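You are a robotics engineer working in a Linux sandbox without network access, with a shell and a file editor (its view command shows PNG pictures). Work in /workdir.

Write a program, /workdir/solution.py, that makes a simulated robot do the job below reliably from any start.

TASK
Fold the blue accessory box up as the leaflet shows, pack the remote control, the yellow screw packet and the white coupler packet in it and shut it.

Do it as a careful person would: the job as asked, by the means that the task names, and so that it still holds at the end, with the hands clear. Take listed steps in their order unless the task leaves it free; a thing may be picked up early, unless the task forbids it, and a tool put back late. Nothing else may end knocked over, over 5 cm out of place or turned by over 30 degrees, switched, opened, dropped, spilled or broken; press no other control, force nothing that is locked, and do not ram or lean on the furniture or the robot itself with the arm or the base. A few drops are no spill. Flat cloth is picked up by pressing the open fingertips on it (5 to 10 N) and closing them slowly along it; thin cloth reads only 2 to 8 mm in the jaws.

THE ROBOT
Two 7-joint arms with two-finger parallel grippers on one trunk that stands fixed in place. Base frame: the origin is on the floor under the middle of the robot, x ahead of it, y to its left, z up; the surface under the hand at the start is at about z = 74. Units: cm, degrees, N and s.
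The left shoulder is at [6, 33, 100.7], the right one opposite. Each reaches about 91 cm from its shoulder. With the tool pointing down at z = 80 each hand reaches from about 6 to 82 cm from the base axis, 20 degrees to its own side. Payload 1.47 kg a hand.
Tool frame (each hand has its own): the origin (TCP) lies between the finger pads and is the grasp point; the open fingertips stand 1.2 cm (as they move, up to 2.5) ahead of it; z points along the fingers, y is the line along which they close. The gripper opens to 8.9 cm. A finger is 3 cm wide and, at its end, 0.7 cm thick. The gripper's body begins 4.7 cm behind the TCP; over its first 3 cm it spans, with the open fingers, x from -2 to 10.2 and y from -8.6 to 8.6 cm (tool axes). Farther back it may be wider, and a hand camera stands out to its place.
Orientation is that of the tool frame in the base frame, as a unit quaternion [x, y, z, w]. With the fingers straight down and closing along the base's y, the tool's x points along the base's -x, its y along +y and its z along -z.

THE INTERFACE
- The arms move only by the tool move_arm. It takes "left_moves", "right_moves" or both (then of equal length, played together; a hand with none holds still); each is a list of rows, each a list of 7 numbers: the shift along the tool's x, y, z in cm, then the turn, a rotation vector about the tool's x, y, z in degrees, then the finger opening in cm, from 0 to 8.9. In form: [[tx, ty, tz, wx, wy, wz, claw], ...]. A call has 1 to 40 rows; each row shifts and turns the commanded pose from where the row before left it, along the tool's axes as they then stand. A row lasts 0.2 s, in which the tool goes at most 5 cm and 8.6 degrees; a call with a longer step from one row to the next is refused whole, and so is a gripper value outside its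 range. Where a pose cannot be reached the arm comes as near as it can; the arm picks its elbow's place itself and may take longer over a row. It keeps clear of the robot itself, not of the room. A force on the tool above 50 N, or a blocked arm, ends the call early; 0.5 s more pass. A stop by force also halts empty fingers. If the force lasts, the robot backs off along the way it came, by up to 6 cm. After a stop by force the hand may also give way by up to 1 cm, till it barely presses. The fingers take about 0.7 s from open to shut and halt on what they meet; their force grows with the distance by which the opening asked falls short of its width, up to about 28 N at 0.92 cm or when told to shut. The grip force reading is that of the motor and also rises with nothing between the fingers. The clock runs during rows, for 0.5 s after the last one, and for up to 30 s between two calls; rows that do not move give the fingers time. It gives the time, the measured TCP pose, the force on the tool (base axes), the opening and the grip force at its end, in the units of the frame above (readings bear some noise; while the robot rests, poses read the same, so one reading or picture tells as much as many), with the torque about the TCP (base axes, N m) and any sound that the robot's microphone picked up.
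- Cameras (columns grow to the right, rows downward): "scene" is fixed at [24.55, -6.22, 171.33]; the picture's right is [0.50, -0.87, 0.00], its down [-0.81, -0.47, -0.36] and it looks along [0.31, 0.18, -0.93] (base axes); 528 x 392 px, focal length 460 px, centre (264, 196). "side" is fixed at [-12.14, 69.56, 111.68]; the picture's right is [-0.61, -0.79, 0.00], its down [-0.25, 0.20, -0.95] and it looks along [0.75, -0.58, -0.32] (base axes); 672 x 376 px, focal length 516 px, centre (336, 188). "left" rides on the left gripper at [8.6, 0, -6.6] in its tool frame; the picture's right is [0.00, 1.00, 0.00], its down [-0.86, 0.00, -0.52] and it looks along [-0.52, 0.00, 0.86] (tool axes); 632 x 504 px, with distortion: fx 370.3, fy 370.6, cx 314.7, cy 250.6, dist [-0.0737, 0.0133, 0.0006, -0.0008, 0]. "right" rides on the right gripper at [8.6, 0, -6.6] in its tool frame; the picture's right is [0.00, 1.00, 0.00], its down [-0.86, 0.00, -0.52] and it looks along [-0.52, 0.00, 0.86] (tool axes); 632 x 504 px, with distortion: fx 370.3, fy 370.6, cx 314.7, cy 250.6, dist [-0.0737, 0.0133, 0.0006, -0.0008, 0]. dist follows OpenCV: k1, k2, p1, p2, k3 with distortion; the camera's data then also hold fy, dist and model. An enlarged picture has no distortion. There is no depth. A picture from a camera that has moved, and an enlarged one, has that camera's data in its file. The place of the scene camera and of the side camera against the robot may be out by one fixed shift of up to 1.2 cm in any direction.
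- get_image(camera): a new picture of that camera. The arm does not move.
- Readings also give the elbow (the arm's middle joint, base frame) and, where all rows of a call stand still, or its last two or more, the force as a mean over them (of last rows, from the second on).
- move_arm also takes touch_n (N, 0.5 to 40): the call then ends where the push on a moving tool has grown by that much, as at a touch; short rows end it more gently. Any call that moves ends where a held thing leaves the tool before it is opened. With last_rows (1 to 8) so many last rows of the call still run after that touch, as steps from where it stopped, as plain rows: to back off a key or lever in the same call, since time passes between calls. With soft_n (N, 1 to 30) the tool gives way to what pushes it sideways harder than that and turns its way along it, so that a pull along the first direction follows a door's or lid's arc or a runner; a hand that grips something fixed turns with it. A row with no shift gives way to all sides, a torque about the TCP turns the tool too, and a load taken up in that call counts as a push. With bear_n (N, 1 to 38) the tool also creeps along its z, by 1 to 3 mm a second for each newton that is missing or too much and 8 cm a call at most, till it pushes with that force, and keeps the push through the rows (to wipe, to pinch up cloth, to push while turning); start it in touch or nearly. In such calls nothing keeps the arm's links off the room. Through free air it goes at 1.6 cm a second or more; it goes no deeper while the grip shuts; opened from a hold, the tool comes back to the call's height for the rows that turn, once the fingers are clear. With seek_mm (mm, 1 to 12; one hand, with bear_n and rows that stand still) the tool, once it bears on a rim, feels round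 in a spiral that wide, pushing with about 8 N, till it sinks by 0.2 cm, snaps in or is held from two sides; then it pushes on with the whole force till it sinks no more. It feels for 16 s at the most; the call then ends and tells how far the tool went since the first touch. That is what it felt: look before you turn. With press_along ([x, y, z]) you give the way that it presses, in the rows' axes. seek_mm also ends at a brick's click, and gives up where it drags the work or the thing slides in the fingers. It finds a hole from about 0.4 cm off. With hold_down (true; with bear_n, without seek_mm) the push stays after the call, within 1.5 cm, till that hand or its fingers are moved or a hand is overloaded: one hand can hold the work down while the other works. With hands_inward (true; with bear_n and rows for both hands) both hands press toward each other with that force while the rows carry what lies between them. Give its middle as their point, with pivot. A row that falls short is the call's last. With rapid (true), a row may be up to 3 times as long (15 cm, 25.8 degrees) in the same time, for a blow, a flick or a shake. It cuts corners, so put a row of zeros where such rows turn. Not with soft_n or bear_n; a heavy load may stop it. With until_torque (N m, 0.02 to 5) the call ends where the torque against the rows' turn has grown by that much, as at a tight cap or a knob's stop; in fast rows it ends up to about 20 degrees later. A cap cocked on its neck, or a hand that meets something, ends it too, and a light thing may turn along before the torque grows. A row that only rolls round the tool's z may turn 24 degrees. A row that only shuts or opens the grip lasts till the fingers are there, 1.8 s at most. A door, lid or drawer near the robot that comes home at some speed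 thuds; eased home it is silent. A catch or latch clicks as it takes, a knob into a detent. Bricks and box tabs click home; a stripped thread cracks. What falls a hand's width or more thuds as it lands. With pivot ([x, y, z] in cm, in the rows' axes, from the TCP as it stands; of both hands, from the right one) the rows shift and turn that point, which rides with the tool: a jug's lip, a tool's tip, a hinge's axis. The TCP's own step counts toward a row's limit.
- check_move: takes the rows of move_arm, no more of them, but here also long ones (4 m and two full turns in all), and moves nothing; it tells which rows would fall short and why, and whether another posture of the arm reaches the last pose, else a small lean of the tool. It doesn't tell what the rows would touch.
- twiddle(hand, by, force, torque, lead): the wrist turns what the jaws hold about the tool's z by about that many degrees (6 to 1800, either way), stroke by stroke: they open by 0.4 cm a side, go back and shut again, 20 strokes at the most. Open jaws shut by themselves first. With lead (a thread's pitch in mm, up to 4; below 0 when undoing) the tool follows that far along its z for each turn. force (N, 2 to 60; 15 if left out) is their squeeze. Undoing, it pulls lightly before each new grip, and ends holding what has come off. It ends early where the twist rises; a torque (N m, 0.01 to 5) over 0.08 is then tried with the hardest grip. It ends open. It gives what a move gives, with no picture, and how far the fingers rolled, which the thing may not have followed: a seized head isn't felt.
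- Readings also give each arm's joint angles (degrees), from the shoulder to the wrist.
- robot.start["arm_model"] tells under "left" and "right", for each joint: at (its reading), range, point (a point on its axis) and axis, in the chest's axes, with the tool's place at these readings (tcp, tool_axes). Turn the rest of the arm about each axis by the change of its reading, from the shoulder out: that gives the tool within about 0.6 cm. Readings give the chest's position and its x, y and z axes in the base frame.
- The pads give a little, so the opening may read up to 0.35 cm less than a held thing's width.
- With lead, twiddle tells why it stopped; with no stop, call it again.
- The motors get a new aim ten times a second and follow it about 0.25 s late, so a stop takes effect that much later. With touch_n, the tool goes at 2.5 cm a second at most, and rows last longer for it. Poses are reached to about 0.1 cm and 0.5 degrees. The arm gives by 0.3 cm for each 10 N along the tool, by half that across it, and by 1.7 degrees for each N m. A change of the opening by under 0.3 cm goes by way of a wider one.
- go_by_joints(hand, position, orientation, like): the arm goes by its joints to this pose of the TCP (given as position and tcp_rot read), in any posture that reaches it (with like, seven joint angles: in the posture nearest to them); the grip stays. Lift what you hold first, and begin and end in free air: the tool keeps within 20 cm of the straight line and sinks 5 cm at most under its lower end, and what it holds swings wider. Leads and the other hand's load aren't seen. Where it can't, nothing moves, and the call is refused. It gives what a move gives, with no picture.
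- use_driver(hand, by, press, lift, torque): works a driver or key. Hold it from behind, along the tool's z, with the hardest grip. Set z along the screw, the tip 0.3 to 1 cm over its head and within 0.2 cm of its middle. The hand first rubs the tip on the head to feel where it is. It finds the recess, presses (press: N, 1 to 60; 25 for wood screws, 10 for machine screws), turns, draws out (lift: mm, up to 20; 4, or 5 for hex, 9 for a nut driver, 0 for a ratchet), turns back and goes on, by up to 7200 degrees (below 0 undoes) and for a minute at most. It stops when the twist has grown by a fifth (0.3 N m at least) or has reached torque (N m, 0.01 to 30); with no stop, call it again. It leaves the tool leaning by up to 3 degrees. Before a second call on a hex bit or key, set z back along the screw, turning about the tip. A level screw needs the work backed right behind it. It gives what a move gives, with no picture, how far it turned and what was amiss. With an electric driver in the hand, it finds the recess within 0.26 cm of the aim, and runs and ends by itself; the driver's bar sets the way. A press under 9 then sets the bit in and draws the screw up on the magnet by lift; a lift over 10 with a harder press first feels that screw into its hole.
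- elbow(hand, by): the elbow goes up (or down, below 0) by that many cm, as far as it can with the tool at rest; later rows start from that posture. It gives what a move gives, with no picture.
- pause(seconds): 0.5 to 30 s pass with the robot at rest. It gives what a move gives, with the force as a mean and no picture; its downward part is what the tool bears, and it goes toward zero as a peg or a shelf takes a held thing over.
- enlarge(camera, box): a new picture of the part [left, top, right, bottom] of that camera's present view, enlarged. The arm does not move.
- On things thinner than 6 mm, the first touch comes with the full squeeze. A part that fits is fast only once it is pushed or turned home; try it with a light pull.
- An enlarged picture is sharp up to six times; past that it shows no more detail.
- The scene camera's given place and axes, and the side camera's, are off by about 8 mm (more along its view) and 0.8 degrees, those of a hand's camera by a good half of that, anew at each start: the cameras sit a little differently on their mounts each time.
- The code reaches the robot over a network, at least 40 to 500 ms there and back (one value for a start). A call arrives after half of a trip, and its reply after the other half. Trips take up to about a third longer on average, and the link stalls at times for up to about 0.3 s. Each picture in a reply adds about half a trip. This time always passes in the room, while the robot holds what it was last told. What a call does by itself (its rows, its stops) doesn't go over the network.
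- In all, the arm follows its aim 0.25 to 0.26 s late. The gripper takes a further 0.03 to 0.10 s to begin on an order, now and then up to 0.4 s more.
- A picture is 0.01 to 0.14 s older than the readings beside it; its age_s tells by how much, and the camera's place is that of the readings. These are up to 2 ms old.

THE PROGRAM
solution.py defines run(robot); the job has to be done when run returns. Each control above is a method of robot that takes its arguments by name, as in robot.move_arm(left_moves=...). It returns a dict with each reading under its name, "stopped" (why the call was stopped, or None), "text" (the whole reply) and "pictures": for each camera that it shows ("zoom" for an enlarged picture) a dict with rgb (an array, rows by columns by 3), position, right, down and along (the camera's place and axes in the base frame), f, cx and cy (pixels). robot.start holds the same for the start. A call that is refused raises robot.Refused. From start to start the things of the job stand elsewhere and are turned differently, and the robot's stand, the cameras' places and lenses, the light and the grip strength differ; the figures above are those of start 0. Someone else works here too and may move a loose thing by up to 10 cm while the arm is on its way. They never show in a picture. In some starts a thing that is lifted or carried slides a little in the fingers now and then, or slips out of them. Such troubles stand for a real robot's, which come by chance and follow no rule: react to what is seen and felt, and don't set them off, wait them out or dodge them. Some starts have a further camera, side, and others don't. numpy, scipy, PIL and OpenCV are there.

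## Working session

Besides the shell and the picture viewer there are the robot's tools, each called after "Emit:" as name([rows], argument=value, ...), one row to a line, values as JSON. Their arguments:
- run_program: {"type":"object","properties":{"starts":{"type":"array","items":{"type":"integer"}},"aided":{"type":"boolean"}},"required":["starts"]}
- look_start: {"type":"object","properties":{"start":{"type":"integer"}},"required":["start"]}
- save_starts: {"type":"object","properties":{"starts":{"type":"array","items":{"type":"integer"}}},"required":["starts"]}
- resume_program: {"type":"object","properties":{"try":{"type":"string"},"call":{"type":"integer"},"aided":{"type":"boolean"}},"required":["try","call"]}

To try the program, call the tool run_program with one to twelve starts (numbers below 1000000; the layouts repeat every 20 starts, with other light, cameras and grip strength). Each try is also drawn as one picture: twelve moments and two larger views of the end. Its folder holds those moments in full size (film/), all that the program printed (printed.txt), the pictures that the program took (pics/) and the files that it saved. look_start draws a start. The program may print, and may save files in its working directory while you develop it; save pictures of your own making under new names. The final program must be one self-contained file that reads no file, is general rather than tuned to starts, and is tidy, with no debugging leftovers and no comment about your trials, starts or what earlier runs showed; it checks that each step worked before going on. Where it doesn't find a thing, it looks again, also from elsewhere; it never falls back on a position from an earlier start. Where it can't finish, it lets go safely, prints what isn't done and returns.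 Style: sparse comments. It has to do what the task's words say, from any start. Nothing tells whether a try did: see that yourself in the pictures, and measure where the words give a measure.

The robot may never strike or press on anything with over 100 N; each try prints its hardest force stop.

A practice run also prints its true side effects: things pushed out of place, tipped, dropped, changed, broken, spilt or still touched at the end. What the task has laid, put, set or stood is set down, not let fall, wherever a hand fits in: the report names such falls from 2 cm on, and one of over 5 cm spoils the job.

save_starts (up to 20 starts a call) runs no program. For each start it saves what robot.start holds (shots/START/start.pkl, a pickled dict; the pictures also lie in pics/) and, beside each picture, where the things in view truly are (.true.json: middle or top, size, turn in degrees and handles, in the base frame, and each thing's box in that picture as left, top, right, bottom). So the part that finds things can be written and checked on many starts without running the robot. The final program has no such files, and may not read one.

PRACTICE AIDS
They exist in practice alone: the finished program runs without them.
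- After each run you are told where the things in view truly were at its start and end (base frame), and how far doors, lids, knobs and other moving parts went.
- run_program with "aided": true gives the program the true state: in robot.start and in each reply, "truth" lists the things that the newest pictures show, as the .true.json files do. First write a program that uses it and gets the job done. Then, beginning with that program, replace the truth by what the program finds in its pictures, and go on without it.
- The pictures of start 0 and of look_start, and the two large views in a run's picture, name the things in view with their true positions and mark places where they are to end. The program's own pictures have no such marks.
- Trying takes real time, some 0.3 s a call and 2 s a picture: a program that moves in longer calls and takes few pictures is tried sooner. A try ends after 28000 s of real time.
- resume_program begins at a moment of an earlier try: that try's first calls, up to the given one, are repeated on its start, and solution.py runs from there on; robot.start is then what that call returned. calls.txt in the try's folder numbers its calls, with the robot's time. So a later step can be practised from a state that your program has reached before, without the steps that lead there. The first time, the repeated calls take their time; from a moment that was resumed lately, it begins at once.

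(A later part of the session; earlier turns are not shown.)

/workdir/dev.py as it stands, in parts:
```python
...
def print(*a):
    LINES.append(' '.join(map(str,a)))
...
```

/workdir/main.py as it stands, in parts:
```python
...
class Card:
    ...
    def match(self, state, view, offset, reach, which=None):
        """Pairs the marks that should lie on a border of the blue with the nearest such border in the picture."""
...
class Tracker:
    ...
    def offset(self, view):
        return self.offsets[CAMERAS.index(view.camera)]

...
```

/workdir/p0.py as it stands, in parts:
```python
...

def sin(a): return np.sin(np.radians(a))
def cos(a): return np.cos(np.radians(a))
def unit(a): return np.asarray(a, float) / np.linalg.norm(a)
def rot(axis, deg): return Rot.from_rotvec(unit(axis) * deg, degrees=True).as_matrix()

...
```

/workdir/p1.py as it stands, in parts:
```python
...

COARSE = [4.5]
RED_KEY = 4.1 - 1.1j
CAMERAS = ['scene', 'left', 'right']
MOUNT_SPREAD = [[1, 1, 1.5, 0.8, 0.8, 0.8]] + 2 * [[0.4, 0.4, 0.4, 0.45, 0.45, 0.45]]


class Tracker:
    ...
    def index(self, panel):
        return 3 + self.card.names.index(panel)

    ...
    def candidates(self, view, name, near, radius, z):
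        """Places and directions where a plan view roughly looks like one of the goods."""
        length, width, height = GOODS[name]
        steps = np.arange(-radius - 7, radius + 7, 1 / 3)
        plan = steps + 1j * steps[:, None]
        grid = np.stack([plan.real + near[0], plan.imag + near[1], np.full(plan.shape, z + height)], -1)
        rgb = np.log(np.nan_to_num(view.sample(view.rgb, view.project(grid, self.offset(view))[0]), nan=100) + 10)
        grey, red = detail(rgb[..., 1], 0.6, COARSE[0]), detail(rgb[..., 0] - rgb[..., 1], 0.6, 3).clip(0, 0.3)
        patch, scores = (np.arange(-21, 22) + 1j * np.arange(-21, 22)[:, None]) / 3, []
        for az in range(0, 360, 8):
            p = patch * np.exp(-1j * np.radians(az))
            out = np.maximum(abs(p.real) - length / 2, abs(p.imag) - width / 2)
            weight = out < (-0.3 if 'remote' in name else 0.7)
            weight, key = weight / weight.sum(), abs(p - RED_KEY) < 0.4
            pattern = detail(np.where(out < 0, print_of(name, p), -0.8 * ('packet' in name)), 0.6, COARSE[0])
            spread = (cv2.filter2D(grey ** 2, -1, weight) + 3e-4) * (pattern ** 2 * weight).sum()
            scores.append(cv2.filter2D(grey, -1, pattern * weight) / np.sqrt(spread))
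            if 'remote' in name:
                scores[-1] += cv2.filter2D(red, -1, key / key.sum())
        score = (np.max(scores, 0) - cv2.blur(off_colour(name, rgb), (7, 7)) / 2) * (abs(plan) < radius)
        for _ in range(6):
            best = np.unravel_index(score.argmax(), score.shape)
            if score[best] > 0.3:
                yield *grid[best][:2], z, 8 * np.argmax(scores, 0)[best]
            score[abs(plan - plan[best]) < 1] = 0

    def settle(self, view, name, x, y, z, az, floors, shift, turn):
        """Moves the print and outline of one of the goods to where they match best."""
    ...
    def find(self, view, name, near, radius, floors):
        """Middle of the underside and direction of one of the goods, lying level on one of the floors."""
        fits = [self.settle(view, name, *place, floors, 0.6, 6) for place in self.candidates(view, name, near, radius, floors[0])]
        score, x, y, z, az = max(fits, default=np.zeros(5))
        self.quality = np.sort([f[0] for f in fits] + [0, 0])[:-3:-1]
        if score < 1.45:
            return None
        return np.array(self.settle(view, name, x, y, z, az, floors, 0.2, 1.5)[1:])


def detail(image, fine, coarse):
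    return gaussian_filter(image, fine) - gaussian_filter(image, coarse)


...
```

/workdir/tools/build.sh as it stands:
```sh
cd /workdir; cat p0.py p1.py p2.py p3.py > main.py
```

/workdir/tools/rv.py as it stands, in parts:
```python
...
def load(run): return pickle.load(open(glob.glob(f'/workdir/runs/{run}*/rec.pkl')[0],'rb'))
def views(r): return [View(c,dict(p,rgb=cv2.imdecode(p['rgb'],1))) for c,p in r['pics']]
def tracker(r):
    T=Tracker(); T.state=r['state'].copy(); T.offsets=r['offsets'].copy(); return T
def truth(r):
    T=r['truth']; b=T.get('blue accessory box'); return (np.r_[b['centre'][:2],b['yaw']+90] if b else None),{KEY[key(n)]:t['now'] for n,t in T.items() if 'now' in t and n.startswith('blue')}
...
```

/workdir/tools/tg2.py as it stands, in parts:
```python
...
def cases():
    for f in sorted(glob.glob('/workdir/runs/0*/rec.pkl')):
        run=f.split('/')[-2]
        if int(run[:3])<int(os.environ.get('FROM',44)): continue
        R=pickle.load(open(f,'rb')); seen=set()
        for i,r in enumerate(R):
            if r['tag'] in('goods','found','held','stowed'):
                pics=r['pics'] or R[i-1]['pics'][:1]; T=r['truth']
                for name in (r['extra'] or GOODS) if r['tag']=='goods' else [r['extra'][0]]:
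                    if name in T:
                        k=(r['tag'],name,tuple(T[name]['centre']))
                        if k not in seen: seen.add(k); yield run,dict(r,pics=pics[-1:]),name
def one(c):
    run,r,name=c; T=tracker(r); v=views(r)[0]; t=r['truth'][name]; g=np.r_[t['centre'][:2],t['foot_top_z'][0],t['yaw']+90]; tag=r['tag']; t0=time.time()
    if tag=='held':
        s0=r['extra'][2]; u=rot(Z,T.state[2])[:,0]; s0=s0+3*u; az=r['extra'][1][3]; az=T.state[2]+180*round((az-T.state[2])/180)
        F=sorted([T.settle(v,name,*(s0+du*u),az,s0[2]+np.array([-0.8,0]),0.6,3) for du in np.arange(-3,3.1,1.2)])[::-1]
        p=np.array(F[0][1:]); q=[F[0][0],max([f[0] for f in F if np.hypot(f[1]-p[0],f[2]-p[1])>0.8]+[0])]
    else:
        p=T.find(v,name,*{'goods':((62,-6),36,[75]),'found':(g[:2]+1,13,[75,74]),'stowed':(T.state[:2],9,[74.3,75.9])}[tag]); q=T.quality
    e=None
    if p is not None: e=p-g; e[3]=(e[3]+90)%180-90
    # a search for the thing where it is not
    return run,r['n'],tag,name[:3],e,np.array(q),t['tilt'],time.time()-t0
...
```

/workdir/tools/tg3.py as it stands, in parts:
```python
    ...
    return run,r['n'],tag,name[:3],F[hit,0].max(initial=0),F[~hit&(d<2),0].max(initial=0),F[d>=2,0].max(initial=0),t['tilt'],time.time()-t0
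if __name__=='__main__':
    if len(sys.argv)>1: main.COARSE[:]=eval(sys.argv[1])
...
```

```bash
cd /workdir && python - <<'EOF'
s=open('p1.py').read()
s=s.replace("COARSE = [4.5]\n","").replace("COARSE[0]","4.5")
old=s[s.index("        score, x, y, z, az = max(fits"):s.index("def detail")]
new='''        if fits:
            score, *place = self.settle(view, name, *max(fits)[1:], floors, 0.2, 1.5)
            self.quality = score
            if score > 1.6:
                return np.array(place)
        return None


'''
s=s.replace(old,new)
s=s.replace("RED_KEY = 4.1 - 1.1j\n","")
open('p1.py','w').write(s)
s=open('p0.py').read()
s=s.replace("\n\n\ndef sin(a)","\nRED_KEY = 4.1 - 1.1j\n\n\ndef sin(a)",1)
open('p0.py','w').write(s)
EOF
sed -i 's/q=T.quality/q=[getattr(T,"quality",0),0]/' tools/tg2.py; sh tools/build.sh; export OMP_NUM_THREADS=1; python tools/tg2.py; for k in 0 7 18 14 2; do echo == $k; grep -A60 'stowed: rem' runs/048_start$k/dbg.txt | cut -c1-200 | head -44; done
```

```text
BAD 044_start5 181 held rem [ 2.83 -0.05 -0.63  0.93] [1.24 1.12] 0
BAD 047_start0 172 stowed yel None [0 0] 0
BAD 048_start14 178 held yel [-0.62  0.21 -0.88 -0.02] [1.65 1.16] 0
BAD 048_start18 198 stowed yel None [0 0] 0
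BAD 048_start18 233 held whi [-0.59 -0.02 -0.78 -1.09] [1.85 0.98] 0
BAD 048_start9 204 stowed whi None [1.32 0.  ] 0
BAD 048_start9 254 stowed rem None [1.39 0.  ] 42
('found', 'rem') 8 min 1.99 med 2.11 second max 0.00 err max 0.47 t 0.7
('found', 'whi') 11 min 2.10 med 2.31 second max 0.00 err max 0.34 t 0.7
('found', 'yel') 11 min 1.99 med 2.27 second max 0.00 err max 0.34 t 0.6
('goods', 'rem') 22 min 2.04 med 2.14 second max 0.00 err max 0.30 t 1.1
('goods', 'whi') 23 min 2.17 med 2.30 second max 0.00 err max 0.47 t 0.9
('goods', 'yel') 25 min 1.87 med 2.20 second max 0.00 err max 0.45 t 0.9
('held', 'rem') 7 min 1.48 med 1.73 second max 1.20 err max 0.53 t 0.4
('held', 'whi') 7 min 1.66 med 1.85 second max 1.36 err max 0.35 t 0.4
('held', 'yel') 7 min 1.17 med 1.53 second max 1.03 err max 0.35 t 0.5
('stowed', 'rem') 5 min 2.13 med 2.15 second max 0.00 err max 0.24 t 0.6
('stowed', 'whi') 8 min 2.21 med 2.28 second max 0.00 err max 0.25 t 0.6
('stowed', 'yel') 8 min 2.25 med 2.31 second max 0.00 err max 0.17 t 0.6
== 0
[219] stowed: rem [0.53 0.13 0.3 ] az1 e[0.2 0.1 0.  0.5]
[222] look: [42.5 21.1  0. ] sh[0.9] e[0.08 0.16 0.04]
[225] look: [42.5 21.1  0.2] sh[0.7 0.6] e[0.05 0.16 0.2 ]
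[227] pinched: l[-6.1  3.1  3.4] F[-1. -0.  3.] g0.29 26N fw=90
[230] landed: l[-6.1  3.1  3.4] F[-1. -1.  2.] g0.29 25N 
[234] landed: l[-6.1  2.9  3.4] F[ 0.  1. -0.] g0.29 25N 
[236] flap held: r[ 8.5 -4.5 23.6] F[ 0. -1.  1.] g0.29 25N 
[242] wing over: r[ 7.  -5.2 14.4] F[-1. -1. -0.] g1.40 1N rlw=167 l=-5 tf=56 box[ 0.  -0.1  1. ]
[252] look: [42.5 15.  -1.9] sh[0.7 0.8 0.2] e[0.03 0.2  0.09] tf=55.2/56 rlw=92.7/89
[257] look: [42.5 15.1 -1.9] sh[0.3 0.7] e[-0.01  0.26  0.06]
[259] pinched: r[-6.2 -3.   3.4] F[-1. -0.  2.] g0.27 25N 
[262] landed: r[-6.1 -3.1  3.4] F[-0. -0.  2.] g0.27 25N 
[265] wing over: l[ 6.2  5.3 14.5] F[-1.  1.  0.] g1.44 0N llw=162 box[ 0.1 -0.5 -1.1]
[275] look: [42.5 15.  -1.9] sh[0.9 0.6 0. ] e[0.03 0.2  0.12] bw=91.6/90 tf=55.8/55 llw=87.5/87
[278] backed: l[8.  7.  5.6] F[ 0. -0. -0.] g0.00 
[281] lid: r[-1.3 -2.  11.7] F[-1. -0.  5.] g5.59 4N tf=119 l=42 bw=91
[282] lid: r[-1.6 -1.9 10. ] F[-2. -0.  6.] g5.86 4N l=54
[283] lid: r[-1.7 -2.   9.2] F[1. 1. 3.] g5.91 4N l=61
[284] lid: r[-2.6 -2.1  8.6] F[ 3. -0.  4.] g5.72 4N l=67
[285] lid down: r[-5.7 -1.9  6.8] F[-5. -7. 20.] g7.77 13N tf=101 l=84 fw=85 box[-2.  -0.3 -1.1]
   >> 286 stopped in row 3 (right hand): the held thing left the tool
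[295] look: [40.5 15.2 -2.5] sh[0.4 0.6 0.3] e[0.02 0.27 0.46] l=83.8/83 tf=95.5/95
[297] lid felt: r[-3.8  0.   8.1] F[-0.  1.  1.] g0.00 l=87
[299] lid pressed: r[-3.8  0.1  7.4] F[-0. -0.  2.] g0.00 l=90 tf=89 llw=89
[301] lid felt: r[-3.7 -0.   7.8] F[ 0. -0. -0.] g0.00 
t 683.1 real 1254
== 7
[220] stowed: rem [0.27 0.2  0.3 ] az-0 e[ 0.1  0.2  0.  -0.5]
[223] look: [42.4 24.8 -0.1] sh[0.9] e[-0.11  0.19 -0.06]
[226] look: [42.4 24.7  0. ] sh[0.8 0.7] e[-0.07  0.07  0.04]
[228] pinched: l[-6.2  3.   3.3] F[-1.  0.  3.] g0.30 25N 
[231] landed: l[-6.2  2.9  3.3] F[ 1. -1.  3.] g0.30 25N 
[235] landed: l[-6.2  3.   3.3] F[ 0.  0. -1.] g0.30 25N 
[237] flap held: r[ 8.  -4.5 23.4] F[ 0. -0.  0.] g0.31 25N 
[243] wing over: r[ 6.7 -5.2 14.6] F[-1. -1. -0.] g1.41 1N rlw=166 fw=90 l=-4 tf=55 box[0.1 0.1 1. ]
[253] look: [42.4 15.2 -2.1] sh[0.6 0.6 0.4] e[-0.1   0.18 -0.11] tf=55.2/55 rlw=57.1/88!
[258] look: [42.4 15.2 -2.1] sh[0.6 0.8] e[-0.11  0.19 -0.08]
[260] pinched: r[-6.3 -2.9  3.4] F[-0. -0.  0.] g0.31 25N 
[263] landed: r[-6.2 -3.   3.4] F[-1. -1.  4.] g0.31 26N 
[266] wing over: l[ 5.8  5.3 14.5] F[0. 1. 0.] g1.45 1N llw=161
[276] look: [42.2 15.  -1.8] sh[0.9 0.5 0. ] e[-0.09  0.22  0.15] tf=55.2/55 llw=86.8/86
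[279] backed: l[7.5 7.2 5.7] F[ 1. -0. -0.] g0.01  box[-0.1 -0.2  0.8]
[282] lid: r[-1.2 -2.  12. ] F[-1.  0.  3.] g5.62 3N tf=120 l=40 bw=91 box[-0.2 -0.2  0.8]
[283] lid: r[-1.7 -1.9 10.1] F[ 0. -1.  3.] g5.85 0N l=53 llw=89 box[-0.1 -0.2  0.8]
[284] lid: r[-1.8 -1.9  9.5] F[1. 1. 3.] g5.93 3N l=58 box[-0.  -0.2  0.8]
[285] lid: r[-2.7 -2.1  8.7] F[0. 0. 4.] g5.64 4N l=65 box[-0.6 -0.4 -0.2]
[286] lid down: r[-5.9 -1.7  6.9] F[-3. -3. 16.] g7.56 13N tf=100 l=84 fw=85 box[-2.2 -0.  -0.2]
   >> 287 stopped in row 3 (right hand): the held thing left the tool
[297] look: [39.7 15.  -1.8] sh[0.3 0.5 0.3 0.3] e[-0.1   0.15  0.22] l=83.2/83 tf=97.7/94
[299] lid felt: r[-4.1 -0.1  7.6] F[1. 0. 1.] g0.00 l=89 tf=90
t 668.2 real 1191
== 18
[263] stowed: rem [ 0.2 -0.   0.3] az0 e[-0.1 -0.   0.  -0.5]
[266] look: [42.  25.1  0.3] sh[0.8] e[-0.11 -0.09 -0.74] liw=97.0/91
[269] look: [42.  25.2  0.2] sh[0.7 0.4] e[-0.11 -0.04 -0.75] liw=97.0/91
[271] pinched: l[-6.   3.   3.4] F[-1.  0.  1.] g0.28 25N fw=89
[274] landed: l[-6.1  3.   3.4] F[-0.  1.  2.] g0.28 24N 
[278] landed: l[-6.2  3.   3.4] F[-0.  1.  3.] g0.28 25N 
[280] flap held: r[ 8.7 -4.6 23.5] F[-0. -0.  0.] g0.30 25N fw=90 box[0. 0. 1.]
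[286] wing over: r[ 7.2 -5.2 14.4] F[-1. -1. -1.] g1.44 1N rlw=166 l=-4 tf=56 box[0.  0.1 1. ]
[296] look: [41.7 15.  -2. ] sh[0.6 0.6 0.7] e[-0.16  0.01 -0.02] tf=56.5/56 rlw=90.6/90
[301] look: [41.8 15.1 -2.2] sh[0.5 0.8] e[-0.1   0.09 -0.23]
[303] pinched: r[-6.4 -3.1  3.3] F[-1. -0.  1.] g0.27 25N 
[306] landed: r[-6.2 -3.1  3.3] F[ 0. -0.  2.] g0.27 25N 
[309] wing over: l[ 6.4  5.2 14.5] F[-1.  1. -0.] g1.39 1N llw=164 box[ 0.  -0.2 -0.8]
[319] look: [41.6 14.9 -2.9] sh[0.5 0.7 0. ] e[-0.09 -0.11 -0.88] tf=55.6/56 llw=90.0/90 liw=97.0/91
[322] backed: l[7.9 7.  5.6] F[ 0. -0. -0.] g0.02  box[0.1 0.1 0.9]
[325] lid: r[-2.2 -1.4 13.6] F[-17. -10.  26.] g6.58 20N tf=25 l=56 box[-0.1  0.7  0.9]
[326] lid: r[-3.3 -1.4 11.2] F[-24. -10.  19.] g6.76 20N tf=9 l=75 box[0.1 0.9 2.9]
   >> 327 stopped in row 2 (right hand): the held thing left the tool
[328] lid: r[-1.7 -2.   9.3] F[-3. -2.  3.] g5.80 1N tf=-58 l=87 bw=87 box[1.9 0.7 7.9]
[329] lid: r[-2.6 -2.   8.6] F[-3. -2.  2.] g5.49 1N tf=-48 box[1.8 0.8 7.9]
[330] lid down: r[-5.2 -2.   6.1] F[-1. -2.  6.] g7.11 2N tf=-12 l=92 box[1.6 0.9 7.9]
[339] look: [42.9 15.7  3.9] sh[0.6 0.4 0.9] e[-0.22  0.   -0.14] l=41.0/55! tf=66.6/-7!
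[344] look: [43.1 15.5  3.8] sh[0.4 0.5] e[-0.04 -0.18 -0.18] l=60.8/72! liw=97.0/91
[349] look: [44.  15.9  2.9] sh[0.6] e[-0.19  0.   -0.15] fw=90.7/90 l=64.5/57 liw=97.0/91
[352] look: [44.2 15.7  2.8] sh[0.5 0.8] e[-0.01 -0.19 -0.19] liw=97.0/91
[357] look: [45.3 16.1  1.2] sh[0.7] e[-0.23 -0.02 -0.82] fw=84.3/90! liw=97.0/91
[360] look: [45.5 15.9  1.3] sh[0.4 0.6] e[ 0.01 -0.2  -0.7 ] l=64.8/73 liw=97.0/91
[365] look: [46.5 16.1  0. ] sh[0.7] e[-0.22 -0.01 -0.96] fw=83.5/90! lwt=83.0/88 liw=97.0/91
[368] look: [46.8 15.9 -0. ] sh[0.4 0.6] e[-0.05 -0.18 -0.01] l=65.6/74 lwt=83.0/88 liw=97.0/91
   >> 371 stopped in row 3 (left hand): the held thing left the tool
[374] look: [47.4 16.3 -1.4] sh[0.6] e[-0.16 -0.01 -0.42] fw=75.1/90! lwt=83.0/88 liw=97.0/91
[377] look: [47.6 16.1 -1.4] sh[0.4 0.6] e[-0.06 -0.27 -0.41] l=66.2/74 lwt=83.0/88 liw=97.0/91
GIVEUP the front wall could not be gripped
t 928.2 real 1665
== 14
== 2
```

```bash
cd /workdir && cat tools/ang.py; for a in "0 236 286" "7 237 287" "18 280 330"; do set -- $a; echo == $1; python tools/ang.py 048_start$1 $2 $3 bw l tf llw rlw fw | awk 'NR==1||prev!=substr($0,5){print} {prev=substr($0,5)}' | cut -c1-150 | tail -28; done
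```

```text
# ang.py RUNDIR from to keys... : exact truth per call
import pickle,sys,numpy as np
np.set_printoptions(precision=2,suppress=True,linewidth=220)
L=pickle.load(open(f'/workdir/runs/{sys.argv[1]}/log.pkl','rb'))
for e in L[1:]:
    k,kw,o,n,T=e
    if int(sys.argv[2])<=n<=int(sys.argv[3]):
        hs=[h for h in('left','right') if h+'_moves' in kw]
        print(n,*[f"{h[0]} z{o[h+'_position'][2]-74:.2f} F{np.array(o[h+'_ft_force']).round()} g{o[h+'_finger_gap']:.2f}/{o[h+'_finger_force']:.0f}" for h in hs],*[f'{a}={T.get(a)}' for a in sys.argv[4:]],o.get('heard') or '')
== 0
254 bw=None l=-1.2 tf=55.5 llw=-0.3 rlw=None fw=None 
255 r z12.81 F[0. 1. 0.] g7.53/0 bw=None l=-1.2 tf=55.5 llw=None rlw=89.3 fw=89.9 
258 r z5.00 F[-0.  1.  0.] g7.53/0 bw=88.6 l=None tf=None llw=None rlw=None fw=89.9 
259 r z5.88 F[-3. -3.  9.] g0.27/25 bw=88.6 l=None tf=None llw=None rlw=89.3 fw=89.9 
260 r z5.99 F[-0.  0. -2.] g0.27/25 bw=88.6 l=None tf=None llw=None rlw=89.3 fw=89.9 
261 r z5.86 F[-1. -0.  1.] g0.27/25 bw=88.6 l=None tf=None llw=None rlw=89.3 fw=89.8 
262 r z5.84 F[-0. -0.  2.] g0.27/25 bw=88.6 l=None tf=None llw=None rlw=89.3 fw=89.8 
263 l z15.54 F[ 0. -0.  1.] g0.00/23 bw=88.6 l=None tf=None llw=-0.3 rlw=89.2 fw=90.0 
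264 l z15.40 F[1. 3. 0.] g0.00/22 bw=None l=None tf=None llw=80.6 rlw=None fw=90.1 
265 l z15.53 F[-1.  1. -1.] g1.44/0 bw=None l=-1.7 tf=55.1 llw=162.5 rlw=None fw=90.0 
266 l z19.44 F[ 1. -0.  0.] g5.71/0 bw=89.6 l=None tf=None llw=86.7 rlw=89.2 fw=90.0 
267 l z29.77 F[ 1. -1.  1.] g5.71/0 bw=89.6 l=None tf=None llw=None rlw=89.2 fw=90.1 
268 bw=89.6 l=None tf=None llw=None rlw=89.2 fw=90.1 
269 r z12.24 F[-0.  0. -1.] g5.04/0 bw=89.6 l=-1.0 tf=55.0 llw=None rlw=89.2 fw=90.1 
270 r z29.72 F[-0.  1. -0.] g5.04/0 bw=None l=-1.0 tf=55.0 llw=86.6 rlw=None fw=None 
271 bw=None l=-1.0 tf=55.0 llw=86.6 rlw=None fw=None 
272 l z18.96 F[-0. -1. -1.] g0.00/22 bw=89.6 l=-1.0 tf=55.0 llw=86.6 rlw=89.2 fw=90.1 
276 l z29.91 F[-2.  1. -0.] g0.00/22 bw=None l=-1.0 tf=55.0 llw=86.6 rlw=None fw=None 
277 bw=None l=-1.0 tf=55.0 llw=86.6 rlw=None fw=None 
278 l z7.47 F[ 0. -0. -0.] g0.00/22 bw=89.6 l=-1.0 tf=55.0 llw=86.6 rlw=89.2 fw=90.1 
279 r z25.50 F[ 0.  0. -1.] g6.57/0 bw=89.6 l=-1.0 tf=55.0 llw=86.6 rlw=89.2 fw=90.1 
280 r z19.88 F[0. 2. 3.] g5.12/0 bw=89.6 l=3.6 tf=112.5 llw=86.6 rlw=89.2 fw=None 
281 r z13.80 F[-1. -0.  5.] g5.59/4 bw=91.0 l=42.1 tf=118.8 llw=88.3 rlw=89.2 fw=90.1 
282 r z12.01 F[-2. -0.  6.] g5.86/4 bw=91.0 l=53.6 tf=119.2 llw=88.5 rlw=89.2 fw=90.1 
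283 r z11.12 F[1. 1. 3.] g5.91/4 bw=91.1 l=61.0 tf=117.7 llw=88.7 rlw=89.2 fw=90.1 
284 r z10.50 F[ 3. -0.  4.] g5.72/4 bw=91.1 l=66.7 tf=117.4 llw=88.8 rlw=89.2 fw=90.1 
285 r z8.31 F[-5. -7. 19.] g7.77/13 bw=90.9 l=83.9 tf=101.3 llw=None rlw=89.1 fw=85.2 
286 l z8.40 F[1. 2. 2.] g0.00/22 r z10.44 F[-1.  2.  3.] g7.03/0 bw=90.9 l=83.2 tf=94.6 llw=None rlw=89.1 fw=85.1 
== 7
255 bw=None l=-1.2 tf=55.2 llw=0.2 rlw=88.4 fw=89.8 
256 r z12.46 F[-0.  0.  0.] g7.50/0 bw=None l=-1.2 tf=55.2 llw=None rlw=88.4 fw=89.8 
259 r z5.05 F[ 0. -1.  0.] g7.50/0 bw=89.2 l=None tf=None llw=None rlw=None fw=89.8 
260 r z5.89 F[0. 0. 0.] g0.31/25 bw=89.2 l=None tf=None llw=None rlw=88.3 fw=90.0 
261 r z6.19 F[-0. -0. -2.] g0.31/25 bw=89.2 l=None tf=None llw=None rlw=88.3 fw=90.0 
262 r z5.83 F[-1. -0. -0.] g0.31/25 bw=89.2 l=None tf=None llw=None rlw=88.3 fw=90.0 
263 r z5.83 F[-1. -1.  4.] g0.31/26 bw=89.2 l=None tf=None llw=None rlw=88.3 fw=90.2 
264 l z15.56 F[-1.  0.  0.] g0.00/23 bw=89.1 l=None tf=None llw=0.2 rlw=None fw=90.2 
265 l z15.66 F[1. 2. 0.] g0.00/23 bw=None l=None tf=None llw=82.7 rlw=None fw=90.2 
266 l z15.54 F[-0.  1. -0.] g1.45/1 bw=None l=-0.3 tf=54.8 llw=161.3 rlw=None fw=90.2 
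267 l z19.56 F[0. 0. 0.] g5.69/0 bw=89.5 l=None tf=None llw=85.9 rlw=None fw=90.1 
268 l z29.67 F[-1. -0. -0.] g5.69/0 bw=89.5 l=None tf=None llw=None rlw=88.3 fw=90.2 
269 bw=89.5 l=None tf=None llw=None rlw=88.3 fw=90.2 
270 r z12.10 F[ 0. -1.  1.] g5.00/0 bw=89.5 l=-1.0 tf=54.8 llw=None rlw=88.3 fw=90.2 
271 r z30.07 F[-0.  0.  0.] g5.00/0 bw=None l=-1.0 tf=54.8 llw=85.8 rlw=88.3 fw=90.2 
272 bw=None l=-1.0 tf=54.8 llw=85.8 rlw=88.3 fw=90.2 
273 l z18.85 F[0. 0. 0.] g0.01/22 bw=89.5 l=-1.0 tf=54.8 llw=85.8 rlw=88.3 fw=90.2 
277 l z29.86 F[ 0.  1. -0.] g0.01/23 bw=None l=-1.0 tf=54.8 llw=85.8 rlw=88.3 fw=None 
278 bw=None l=-1.0 tf=54.8 llw=85.8 rlw=88.3 fw=None 
279 l z7.55 F[ 1. -0. -0.] g0.01/23 bw=89.5 l=-0.8 tf=54.8 llw=85.7 rlw=88.2 fw=90.2 
280 r z25.45 F[-0. -0. -1.] g6.64/0 bw=89.5 l=-0.7 tf=54.8 llw=85.7 rlw=88.2 fw=90.2 
281 r z20.00 F[-1.  2.  3.] g5.19/1 bw=89.5 l=3.5 tf=109.4 llw=85.7 rlw=88.2 fw=None 
282 r z14.09 F[-0.  0.  3.] g5.62/3 bw=91.1 l=39.5 tf=119.5 llw=88.2 rlw=88.2 fw=90.1 
283 r z12.12 F[ 0. -1.  3.] g5.85/0 bw=91.0 l=53.2 tf=118.4 llw=88.6 rlw=88.5 fw=90.1 
284 r z11.44 F[1. 0. 3.] g5.93/3 bw=91.0 l=57.9 tf=119.1 llw=88.6 rlw=88.6 fw=90.1 
285 r z10.68 F[0. 0. 4.] g5.64/4 bw=91.1 l=65.3 tf=118.9 llw=88.8 rlw=88.8 fw=90.1 
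286 r z8.48 F[-3. -2. 15.] g7.56/13 bw=90.9 l=83.7 tf=99.5 llw=None rlw=89.1 fw=84.7 
287 l z8.86 F[1. 2. 3.] g0.01/23 r z11.61 F[0. 1. 4.] g6.96/0 bw=None l=83.2 tf=94.4 llw=89.1 rlw=89.1 fw=84.5 
== 18
298 bw=None l=-1.2 tf=56.3 llw=-1.2 rlw=89.5 fw=None 
299 r z12.53 F[-0. -0.  0.] g7.49/0 bw=None l=-1.2 tf=56.3 llw=None rlw=89.5 fw=90.4 
302 r z4.91 F[-0.  0.  0.] g7.49/0 bw=87.1 l=None tf=None llw=None rlw=None fw=90.4 
303 r z5.74 F[-1. -1.  3.] g0.27/25 bw=87.1 l=None tf=None llw=None rlw=89.5 fw=90.4 
304 r z5.91 F[ 1.  0. -0.] g0.27/25 bw=87.1 l=None tf=None llw=None rlw=89.5 fw=90.3 
305 r z5.74 F[1. 0. 0.] g0.27/25 bw=87.1 l=None tf=None llw=None rlw=89.5 fw=90.3 
306 r z5.72 F[ 0. -0.  2.] g0.27/25 bw=87.1 l=None tf=None llw=None rlw=89.4 fw=90.3 
307 l z15.41 F[-1. -0. -0.] g0.01/23 bw=87.1 l=None tf=None llw=-1.2 rlw=None fw=90.1 
308 l z15.47 F[ 1.  2. -1.] g0.01/23 bw=None l=None tf=None llw=83.4 rlw=None fw=90.1 
309 l z15.53 F[-0. -0.  1.] g1.39/1 bw=None l=-3.1 tf=56.0 llw=164.4 rlw=None fw=89.9 
310 l z19.57 F[ 0. -0. -0.] g5.68/0 bw=89.4 l=None tf=None llw=90.3 rlw=89.4 fw=89.9 
311 l z29.55 F[-0.  0.  1.] g5.68/0 bw=89.4 l=None tf=None llw=None rlw=89.4 fw=89.9 
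312 bw=89.4 l=None tf=None llw=None rlw=89.4 fw=89.9 
313 r z12.26 F[ 1. -0.  0.] g5.04/0 bw=89.4 l=-1.2 tf=56.0 llw=None rlw=89.4 fw=89.9 
314 r z29.56 F[-1. -0.  0.] g5.04/0 bw=None l=-1.2 tf=56.0 llw=90.2 rlw=None fw=89.9 
315 bw=None l=-1.2 tf=56.0 llw=90.2 rlw=89.4 fw=None 
316 l z18.83 F[ 0.  0. -0.] g0.02/22 bw=89.4 l=-1.2 tf=56.0 llw=90.2 rlw=89.4 fw=89.9 
320 l z29.98 F[-0.  0.  0.] g0.02/23 bw=None l=-1.2 tf=56.0 llw=90.2 rlw=89.4 fw=None 
321 bw=None l=-1.2 tf=56.0 llw=90.2 rlw=89.4 fw=None 
322 l z7.46 F[ 0. -0. -0.] g0.02/23 bw=89.4 l=-1.2 tf=56.0 llw=90.2 rlw=89.4 fw=89.9 
323 r z25.66 F[-1.  0.  0.] g6.58/0 bw=89.4 l=-1.2 tf=56.0 llw=90.2 rlw=89.4 fw=89.9 
324 r z19.99 F[2. 1. 2.] g5.40/8 bw=89.2 l=-0.1 tf=52.6 llw=90.2 rlw=89.4 fw=None 
325 r z15.51 F[-18. -10.  26.] g6.58/20 bw=89.3 l=56.0 tf=25.0 llw=90.2 rlw=89.4 fw=89.9 
326 r z12.99 F[-25.  -9.  19.] g6.76/20 bw=89.3 l=75.3 tf=8.8 llw=90.2 rlw=89.4 fw=89.9 
327 r z11.27 F[-3. -2.  3.] g5.65/2 bw=87.4 l=80.9 tf=-34.8 llw=90.1 rlw=89.3 fw=89.8 
328 r z11.30 F[-3. -2.  3.] g5.80/1 bw=87.4 l=86.7 tf=-57.7 llw=90.1 rlw=89.3 fw=89.8 
329 r z10.56 F[-3. -2.  2.] g5.49/1 bw=87.4 l=88.0 tf=-48.2 llw=90.1 rlw=None fw=89.8 
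330 r z7.75 F[-2. -2.  6.] g7.11/2 bw=87.8 l=92.0 tf=-11.7 llw=90.1 rlw=None fw=89.9 
```

```bash
cd /workdir && cat > /tmp/s.py <<'EOF'
import sys; sys.path.insert(0,'/workdir/tools'); from rv import *
for run in ('048_start0','048_start7','048_start18','048_start9'):
    for r in load(run):
        if r['tag']=='look' and r['n']>215:
            T=tracker(r); P,A=truth(r)
            print(run,r['n'],[c for c,_ in r['pics']],' '.join(f"{k}={T[k]:.1f}/{A.get(k,np.nan):.1f}" for k in('front','back','lid','flap','left wing','right wing')))
EOF
python /tmp/s.py; python tools/rv.py 048_start18 319
```

```text
048_start0 222 ['scene'] front=88.6/88.7 back=85.2/nan lid=0.1/0.1 flap=0.0/0.1 left wing=-0.0/-0.4 right wing=1.0/nan
048_start0 225 ['scene', 'left'] front=88.6/88.7 back=85.0/84.8 lid=0.2/0.1 flap=0.1/nan left wing=-0.6/nan right wing=1.5/nan
048_start0 252 ['scene', 'right', 'left'] front=89.8/89.9 back=88.9/88.6 lid=-0.8/-1.2 flap=55.2/55.5 left wing=-0.6/nan right wing=92.7/89.3
048_start0 257 ['scene', 'right'] front=90.4/89.9 back=88.4/nan lid=-0.2/-1.2 flap=55.0/55.5 left wing=-0.4/nan right wing=89.6/89.3
048_start0 275 ['scene', 'left', 'right'] front=90.0/90.1 back=91.6/89.6 lid=-3.3/-1.0 flap=55.8/55.0 left wing=87.5/86.6 right wing=89.5/89.2
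048_start0 295 ['scene', 'right', 'left'] front=85.3/85.1 back=91.3/90.9 lid=83.8/83.2 flap=95.5/94.6 left wing=87.5/nan right wing=89.5/89.1
048_start7 223 ['scene'] front=91.4/90.8 back=85.7/85.7 lid=0.6/0.2 flap=-0.2/-0.0 left wing=0.3/0.2 right wing=0.9/nan
048_start7 226 ['scene', 'left'] front=91.0/90.8 back=86.0/85.7 lid=0.5/0.2 flap=-0.5/nan left wing=0.1/nan right wing=1.1/nan
048_start7 253 ['scene', 'right', 'left'] front=90.1/89.8 back=89.6/89.2 lid=-1.2/-1.2 flap=55.2/55.2 left wing=-0.3/nan right wing=57.1/88.4
048_start7 258 ['scene', 'right'] front=89.8/89.8 back=89.9/nan lid=-1.8/-1.2 flap=55.3/55.2 left wing=-0.6/nan right wing=89.2/88.4
048_start7 276 ['scene', 'left', 'right'] front=91.0/90.2 back=90.1/89.5 lid=-1.6/-1.0 flap=55.2/54.8 left wing=86.8/85.8 right wing=89.2/88.3
048_start7 297 ['scene', 'right', 'left', 'scene'] front=85.8/84.5 back=91.4/90.9 lid=83.2/83.2 flap=97.7/94.4 left wing=86.8/nan right wing=89.2/89.1
048_start18 218 ['right', 'scene'] front=88.2/88.1 back=85.2/85.8 lid=0.9/-0.5 flap=-0.4/-0.1 left wing=-1.3/-1.3 right wing=0.8/nan
048_start18 233 ['right', 'scene'] front=87.6/88.1 back=85.2/85.8 lid=0.9/-0.5 flap=-0.4/-0.1 left wing=-1.4/nan right wing=1.1/1.2
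048_start18 258 ['right', 'scene'] front=88.3/88.1 back=85.2/85.7 lid=0.9/-0.4 flap=-0.3/nan left wing=-1.2/nan right wing=1.0/nan
048_start18 266 ['scene'] front=89.3/88.1 back=84.9/nan lid=1.3/-0.4 flap=-0.5/-0.1 left wing=-1.1/-1.3 right wing=1.2/nan
048_start18 269 ['scene', 'left'] front=89.4/88.1 back=84.9/85.7 lid=1.4/-0.4 flap=-0.5/nan left wing=-1.1/nan right wing=1.2/nan
048_start18 296 ['scene', 'right', 'left'] front=91.3/90.4 back=87.7/87.1 lid=-1.4/-1.2 flap=56.5/56.3 left wing=-2.7/nan right wing=90.6/89.5
048_start18 301 ['scene', 'right'] front=90.1/90.4 back=87.5/nan lid=-0.9/-1.2 flap=56.0/56.3 left wing=-1.7/nan right wing=89.8/89.5
048_start18 319 ['scene', 'left', 'right'] front=90.2/89.9 back=90.0/89.4 lid=-0.9/-1.2 flap=55.6/56.0 left wing=90.0/90.2 right wing=90.9/89.4
048_start18 339 ['scene', 'right', 'left'] front=91.0/89.8 back=88.2/87.9 lid=41.0/55.2 flap=66.6/-7.2 left wing=90.1/90.1 right wing=90.2/89.3
048_start18 344 ['scene', 'left'] front=90.0/89.8 back=89.4/nan lid=60.8/72.4 flap=-6.3/-6.6 left wing=88.8/90.1 right wing=90.5/89.3
048_start18 349 ['scene'] front=90.7/89.8 back=88.3/nan lid=64.5/56.8 flap=-7.9/-5.3 left wing=88.9/89.8 right wing=89.3/nan
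048_start18 352 ['scene', 'left'] front=89.9/89.8 back=89.2/nan lid=72.4/73.8 flap=-3.6/-5.3 left wing=87.1/89.8 right wing=90.6/89.3
048_start18 357 ['scene'] front=84.3/89.8 back=87.8/nan lid=59.0/57.6 flap=-7.7/-4.8 left wing=87.2/89.2 right wing=89.5/nan
048_start18 360 ['scene', 'left'] front=90.1/89.8 back=89.4/nan lid=64.8/73.1 flap=-6.8/-4.6 left wing=87.0/89.2 right wing=90.6/89.2
048_start18 365 ['scene'] front=83.5/89.8 back=88.0/nan lid=59.5/58.3 flap=-8.6/-5.4 left wing=87.2/89.1 right wing=89.4/nan
048_start18 368 ['scene', 'left'] front=90.1/89.8 back=89.4/nan lid=65.6/74.3 flap=-7.7/-5.5 left wing=87.1/89.1 right wing=90.5/89.2
048_start18 374 ['scene'] front=75.1/89.8 back=87.9/nan lid=60.1/58.8 flap=-8.2/-4.9 left wing=87.3/89.1 right wing=88.9/nan
048_start18 377 ['scene', 'left'] front=90.0/89.8 back=89.2/nan lid=66.2/74.2 flap=-7.3/-5.4 left wing=87.2/89.1 right wing=90.6/89.1
048_start9 224 ['right', 'scene'] front=90.1/90.8 back=86.6/86.8 lid=0.6/0.1 flap=-0.1/0.0 left wing=0.2/nan right wing=1.1/1.2
048_start9 239 ['right', 'scene'] front=91.4/90.7 back=86.7/86.8 lid=0.5/0.1 flap=-0.2/0.0 left wing=0.1/nan right wing=0.8/nan
048_start9 244 ['right', 'scene'] front=91.4/90.7 back=86.7/86.8 lid=0.6/0.1 flap=-0.2/0.0 left wing=0.1/nan right wing=0.9/nan
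048_start9 249 ['right', 'scene'] front=91.3/90.7 back=86.8/86.8 lid=0.5/0.1 flap=-0.1/0.0 left wing=0.1/nan right wing=0.8/nan
048_start9 257 ['scene'] front=91.4/nan back=86.4/nan lid=1.0/0.1 flap=-0.3/0.0 left wing=0.3/0.1 right wing=1.1/1.2
048_start9 260 ['scene', 'left'] front=90.9/90.7 back=86.5/86.8 lid=0.9/0.1 flap=-0.3/nan left wing=-0.0/0.1 right wing=1.3/nan
048_start9 283 ['scene', 'right', 'left'] front=91.0/90.2 back=89.7/89.0 lid=-2.0/-1.2 flap=55.9/55.5 left wing=-0.8/nan right wing=55.4/89.5
048_start9 288 ['scene', 'right'] front=89.9/90.2 back=89.1/nan lid=-0.9/-1.2 flap=55.4/55.5 left wing=-0.2/nan right wing=89.8/89.5
048_start9 306 ['scene', 'left', 'right'] front=90.8/90.0 back=90.6/89.5 lid=-2.2/-0.8 flap=55.7/55.1 left wing=88.1/87.2 right wing=90.7/89.3
048_start9 325 ['scene', 'right', 'left'] front=92.1/89.8 back=91.2/91.0 lid=83.5/83.5 flap=92.9/95.7 left wing=88.1/nan right wing=90.7/89.3
```

View /tmp/m.png

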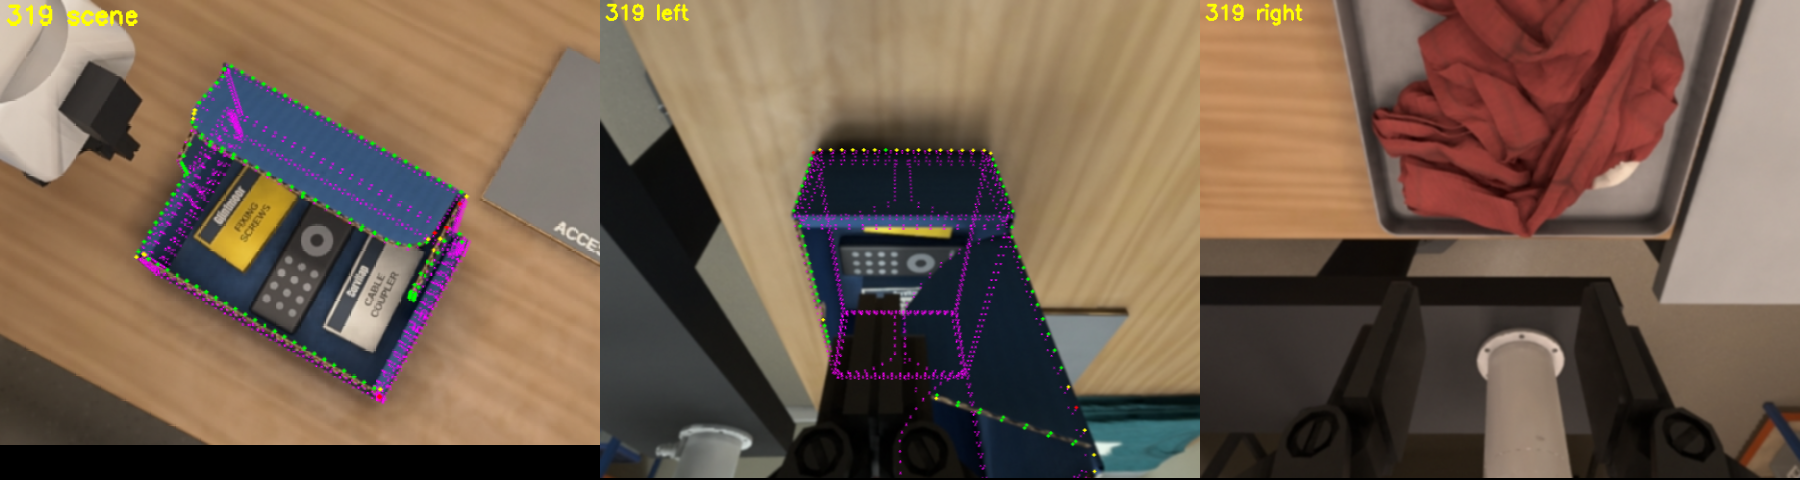

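```bash
cd /workdir && cat > tools/ts.py <<'EOF'
# sweep variants on recorded looks
import sys; sys.path.insert(0,'/workdir/tools'); from rv import *
import multiprocessing as mp
def cases():
    for f in sorted(glob.glob('/workdir/runs/0*/rec.pkl')):
        run=f.split('/')[-2]
        if int(run[:3])<int(os.environ.get('FROM',47)): continue
        for r in pickle.load(open(f,'rb')):
            if r['tag']=='look' and r['extra'] and 'lid' not in r['extra']: yield run,r
def one(c):
    run,r=c; P,A=truth(r); V=views(r); O=[]
    for panel in r['extra']:
        if panel not in A: continue
        T=tracker(r); riders=[T.card.names.index(panel)]
        for i,p in enumerate(T.card.parents): riders+=[i]*(p in riders)
        an=np.arange(0,125,3); M=[]
        for a in an:
            T[panel]=a; M.append([T.card.match(T.state,v,T.offset(v),0.4,np.isin(T.card.owner,riders))[3] for v in V])
        O.append((run,r['n'],panel,A[panel],r['prior'][T.index(panel)],M))
    return O
if __name__=='__main__':
    O=sum(mp.Pool(2).map(one,list(cases())),[]); pickle.dump(O,open('/tmp/sw.pkl','wb')); print(len(O))
EOF
export OMP_NUM_THREADS=1; time python tools/ts.py; cat > /tmp/sw.py <<'EOF'
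import pickle,numpy as np
O=pickle.load(open('/tmp/sw.pkl','rb')); an=np.arange(0,125,3)
for pen,w,pr in ((0,.4,0),(.2,.4,0),(.35,.4,0),(.5,.4,0),(.2,.25,0),(.35,.25,0),(.2,.3,.1),(.35,.3,.1),(.35,.3,.2)):
    bad=[]
    for run,n,panel,t,p0,M in O:
        s=np.array([(np.clip(1-(np.concatenate(m)/w)**2,0,1)-pen).sum() for m in M])-pr*np.minimum(abs(an-p0),30); a=an[s.argmax()]
        if abs(a-t)>(5 if panel in('front','back') else 8): bad.append(f"{run[1:3]}_{run[9:]}/{n} {''.join(w[0] for w in panel.split())} {a}/{t:.0f}")
    print(pen,w,pr,len(bad),'; '.join(bad))
EOF
python /tmp/sw.py
```

```text
167
0 0.4 0 9 47_18/94 rbe 93/1; 47_18/110 rbe 96/-1; 47_18/127 rbe 99/-1; 48_12/33 f 12/17; 48_18/357 f 75/90; 48_18/365 f 84/90; 48_18/374 f 75/90; 48_7/253 rw 57/88; 48_9/283 rw 54/90
0.2 0.4 0 4 47_18/94 rbe 93/1; 47_18/127 rbe 99/-1; 48_18/365 f 84/90; 48_9/283 rw 27/90
0.35 0.4 0 1 48_9/283 rw 27/90
0.5 0.4 0 3 48_7/175 b 93/86; 48_9/283 f 12/56; 48_9/283 rw 27/90
0.2 0.25 0 3 47_18/94 rbe 93/1; 47_18/127 rbe 99/-1; 48_7/175 b 93/86
0.35 0.25 0 2 48_18/357 f 114/90; 48_7/175 b 93/86
0.2 0.3 0.1 3 47_18/94 rbe 93/1; 47_18/110 rbe 96/-1; 47_18/127 rbe 99/-1
0.35 0.3 0.1 1 48_7/175 b 93/86
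0.35 0.3 0.2 2 48_0/127 lbe 90/80; 48_7/175 b 93/86
real	0m34.651s
user	1m1.869s
sys	0m0.919s
```

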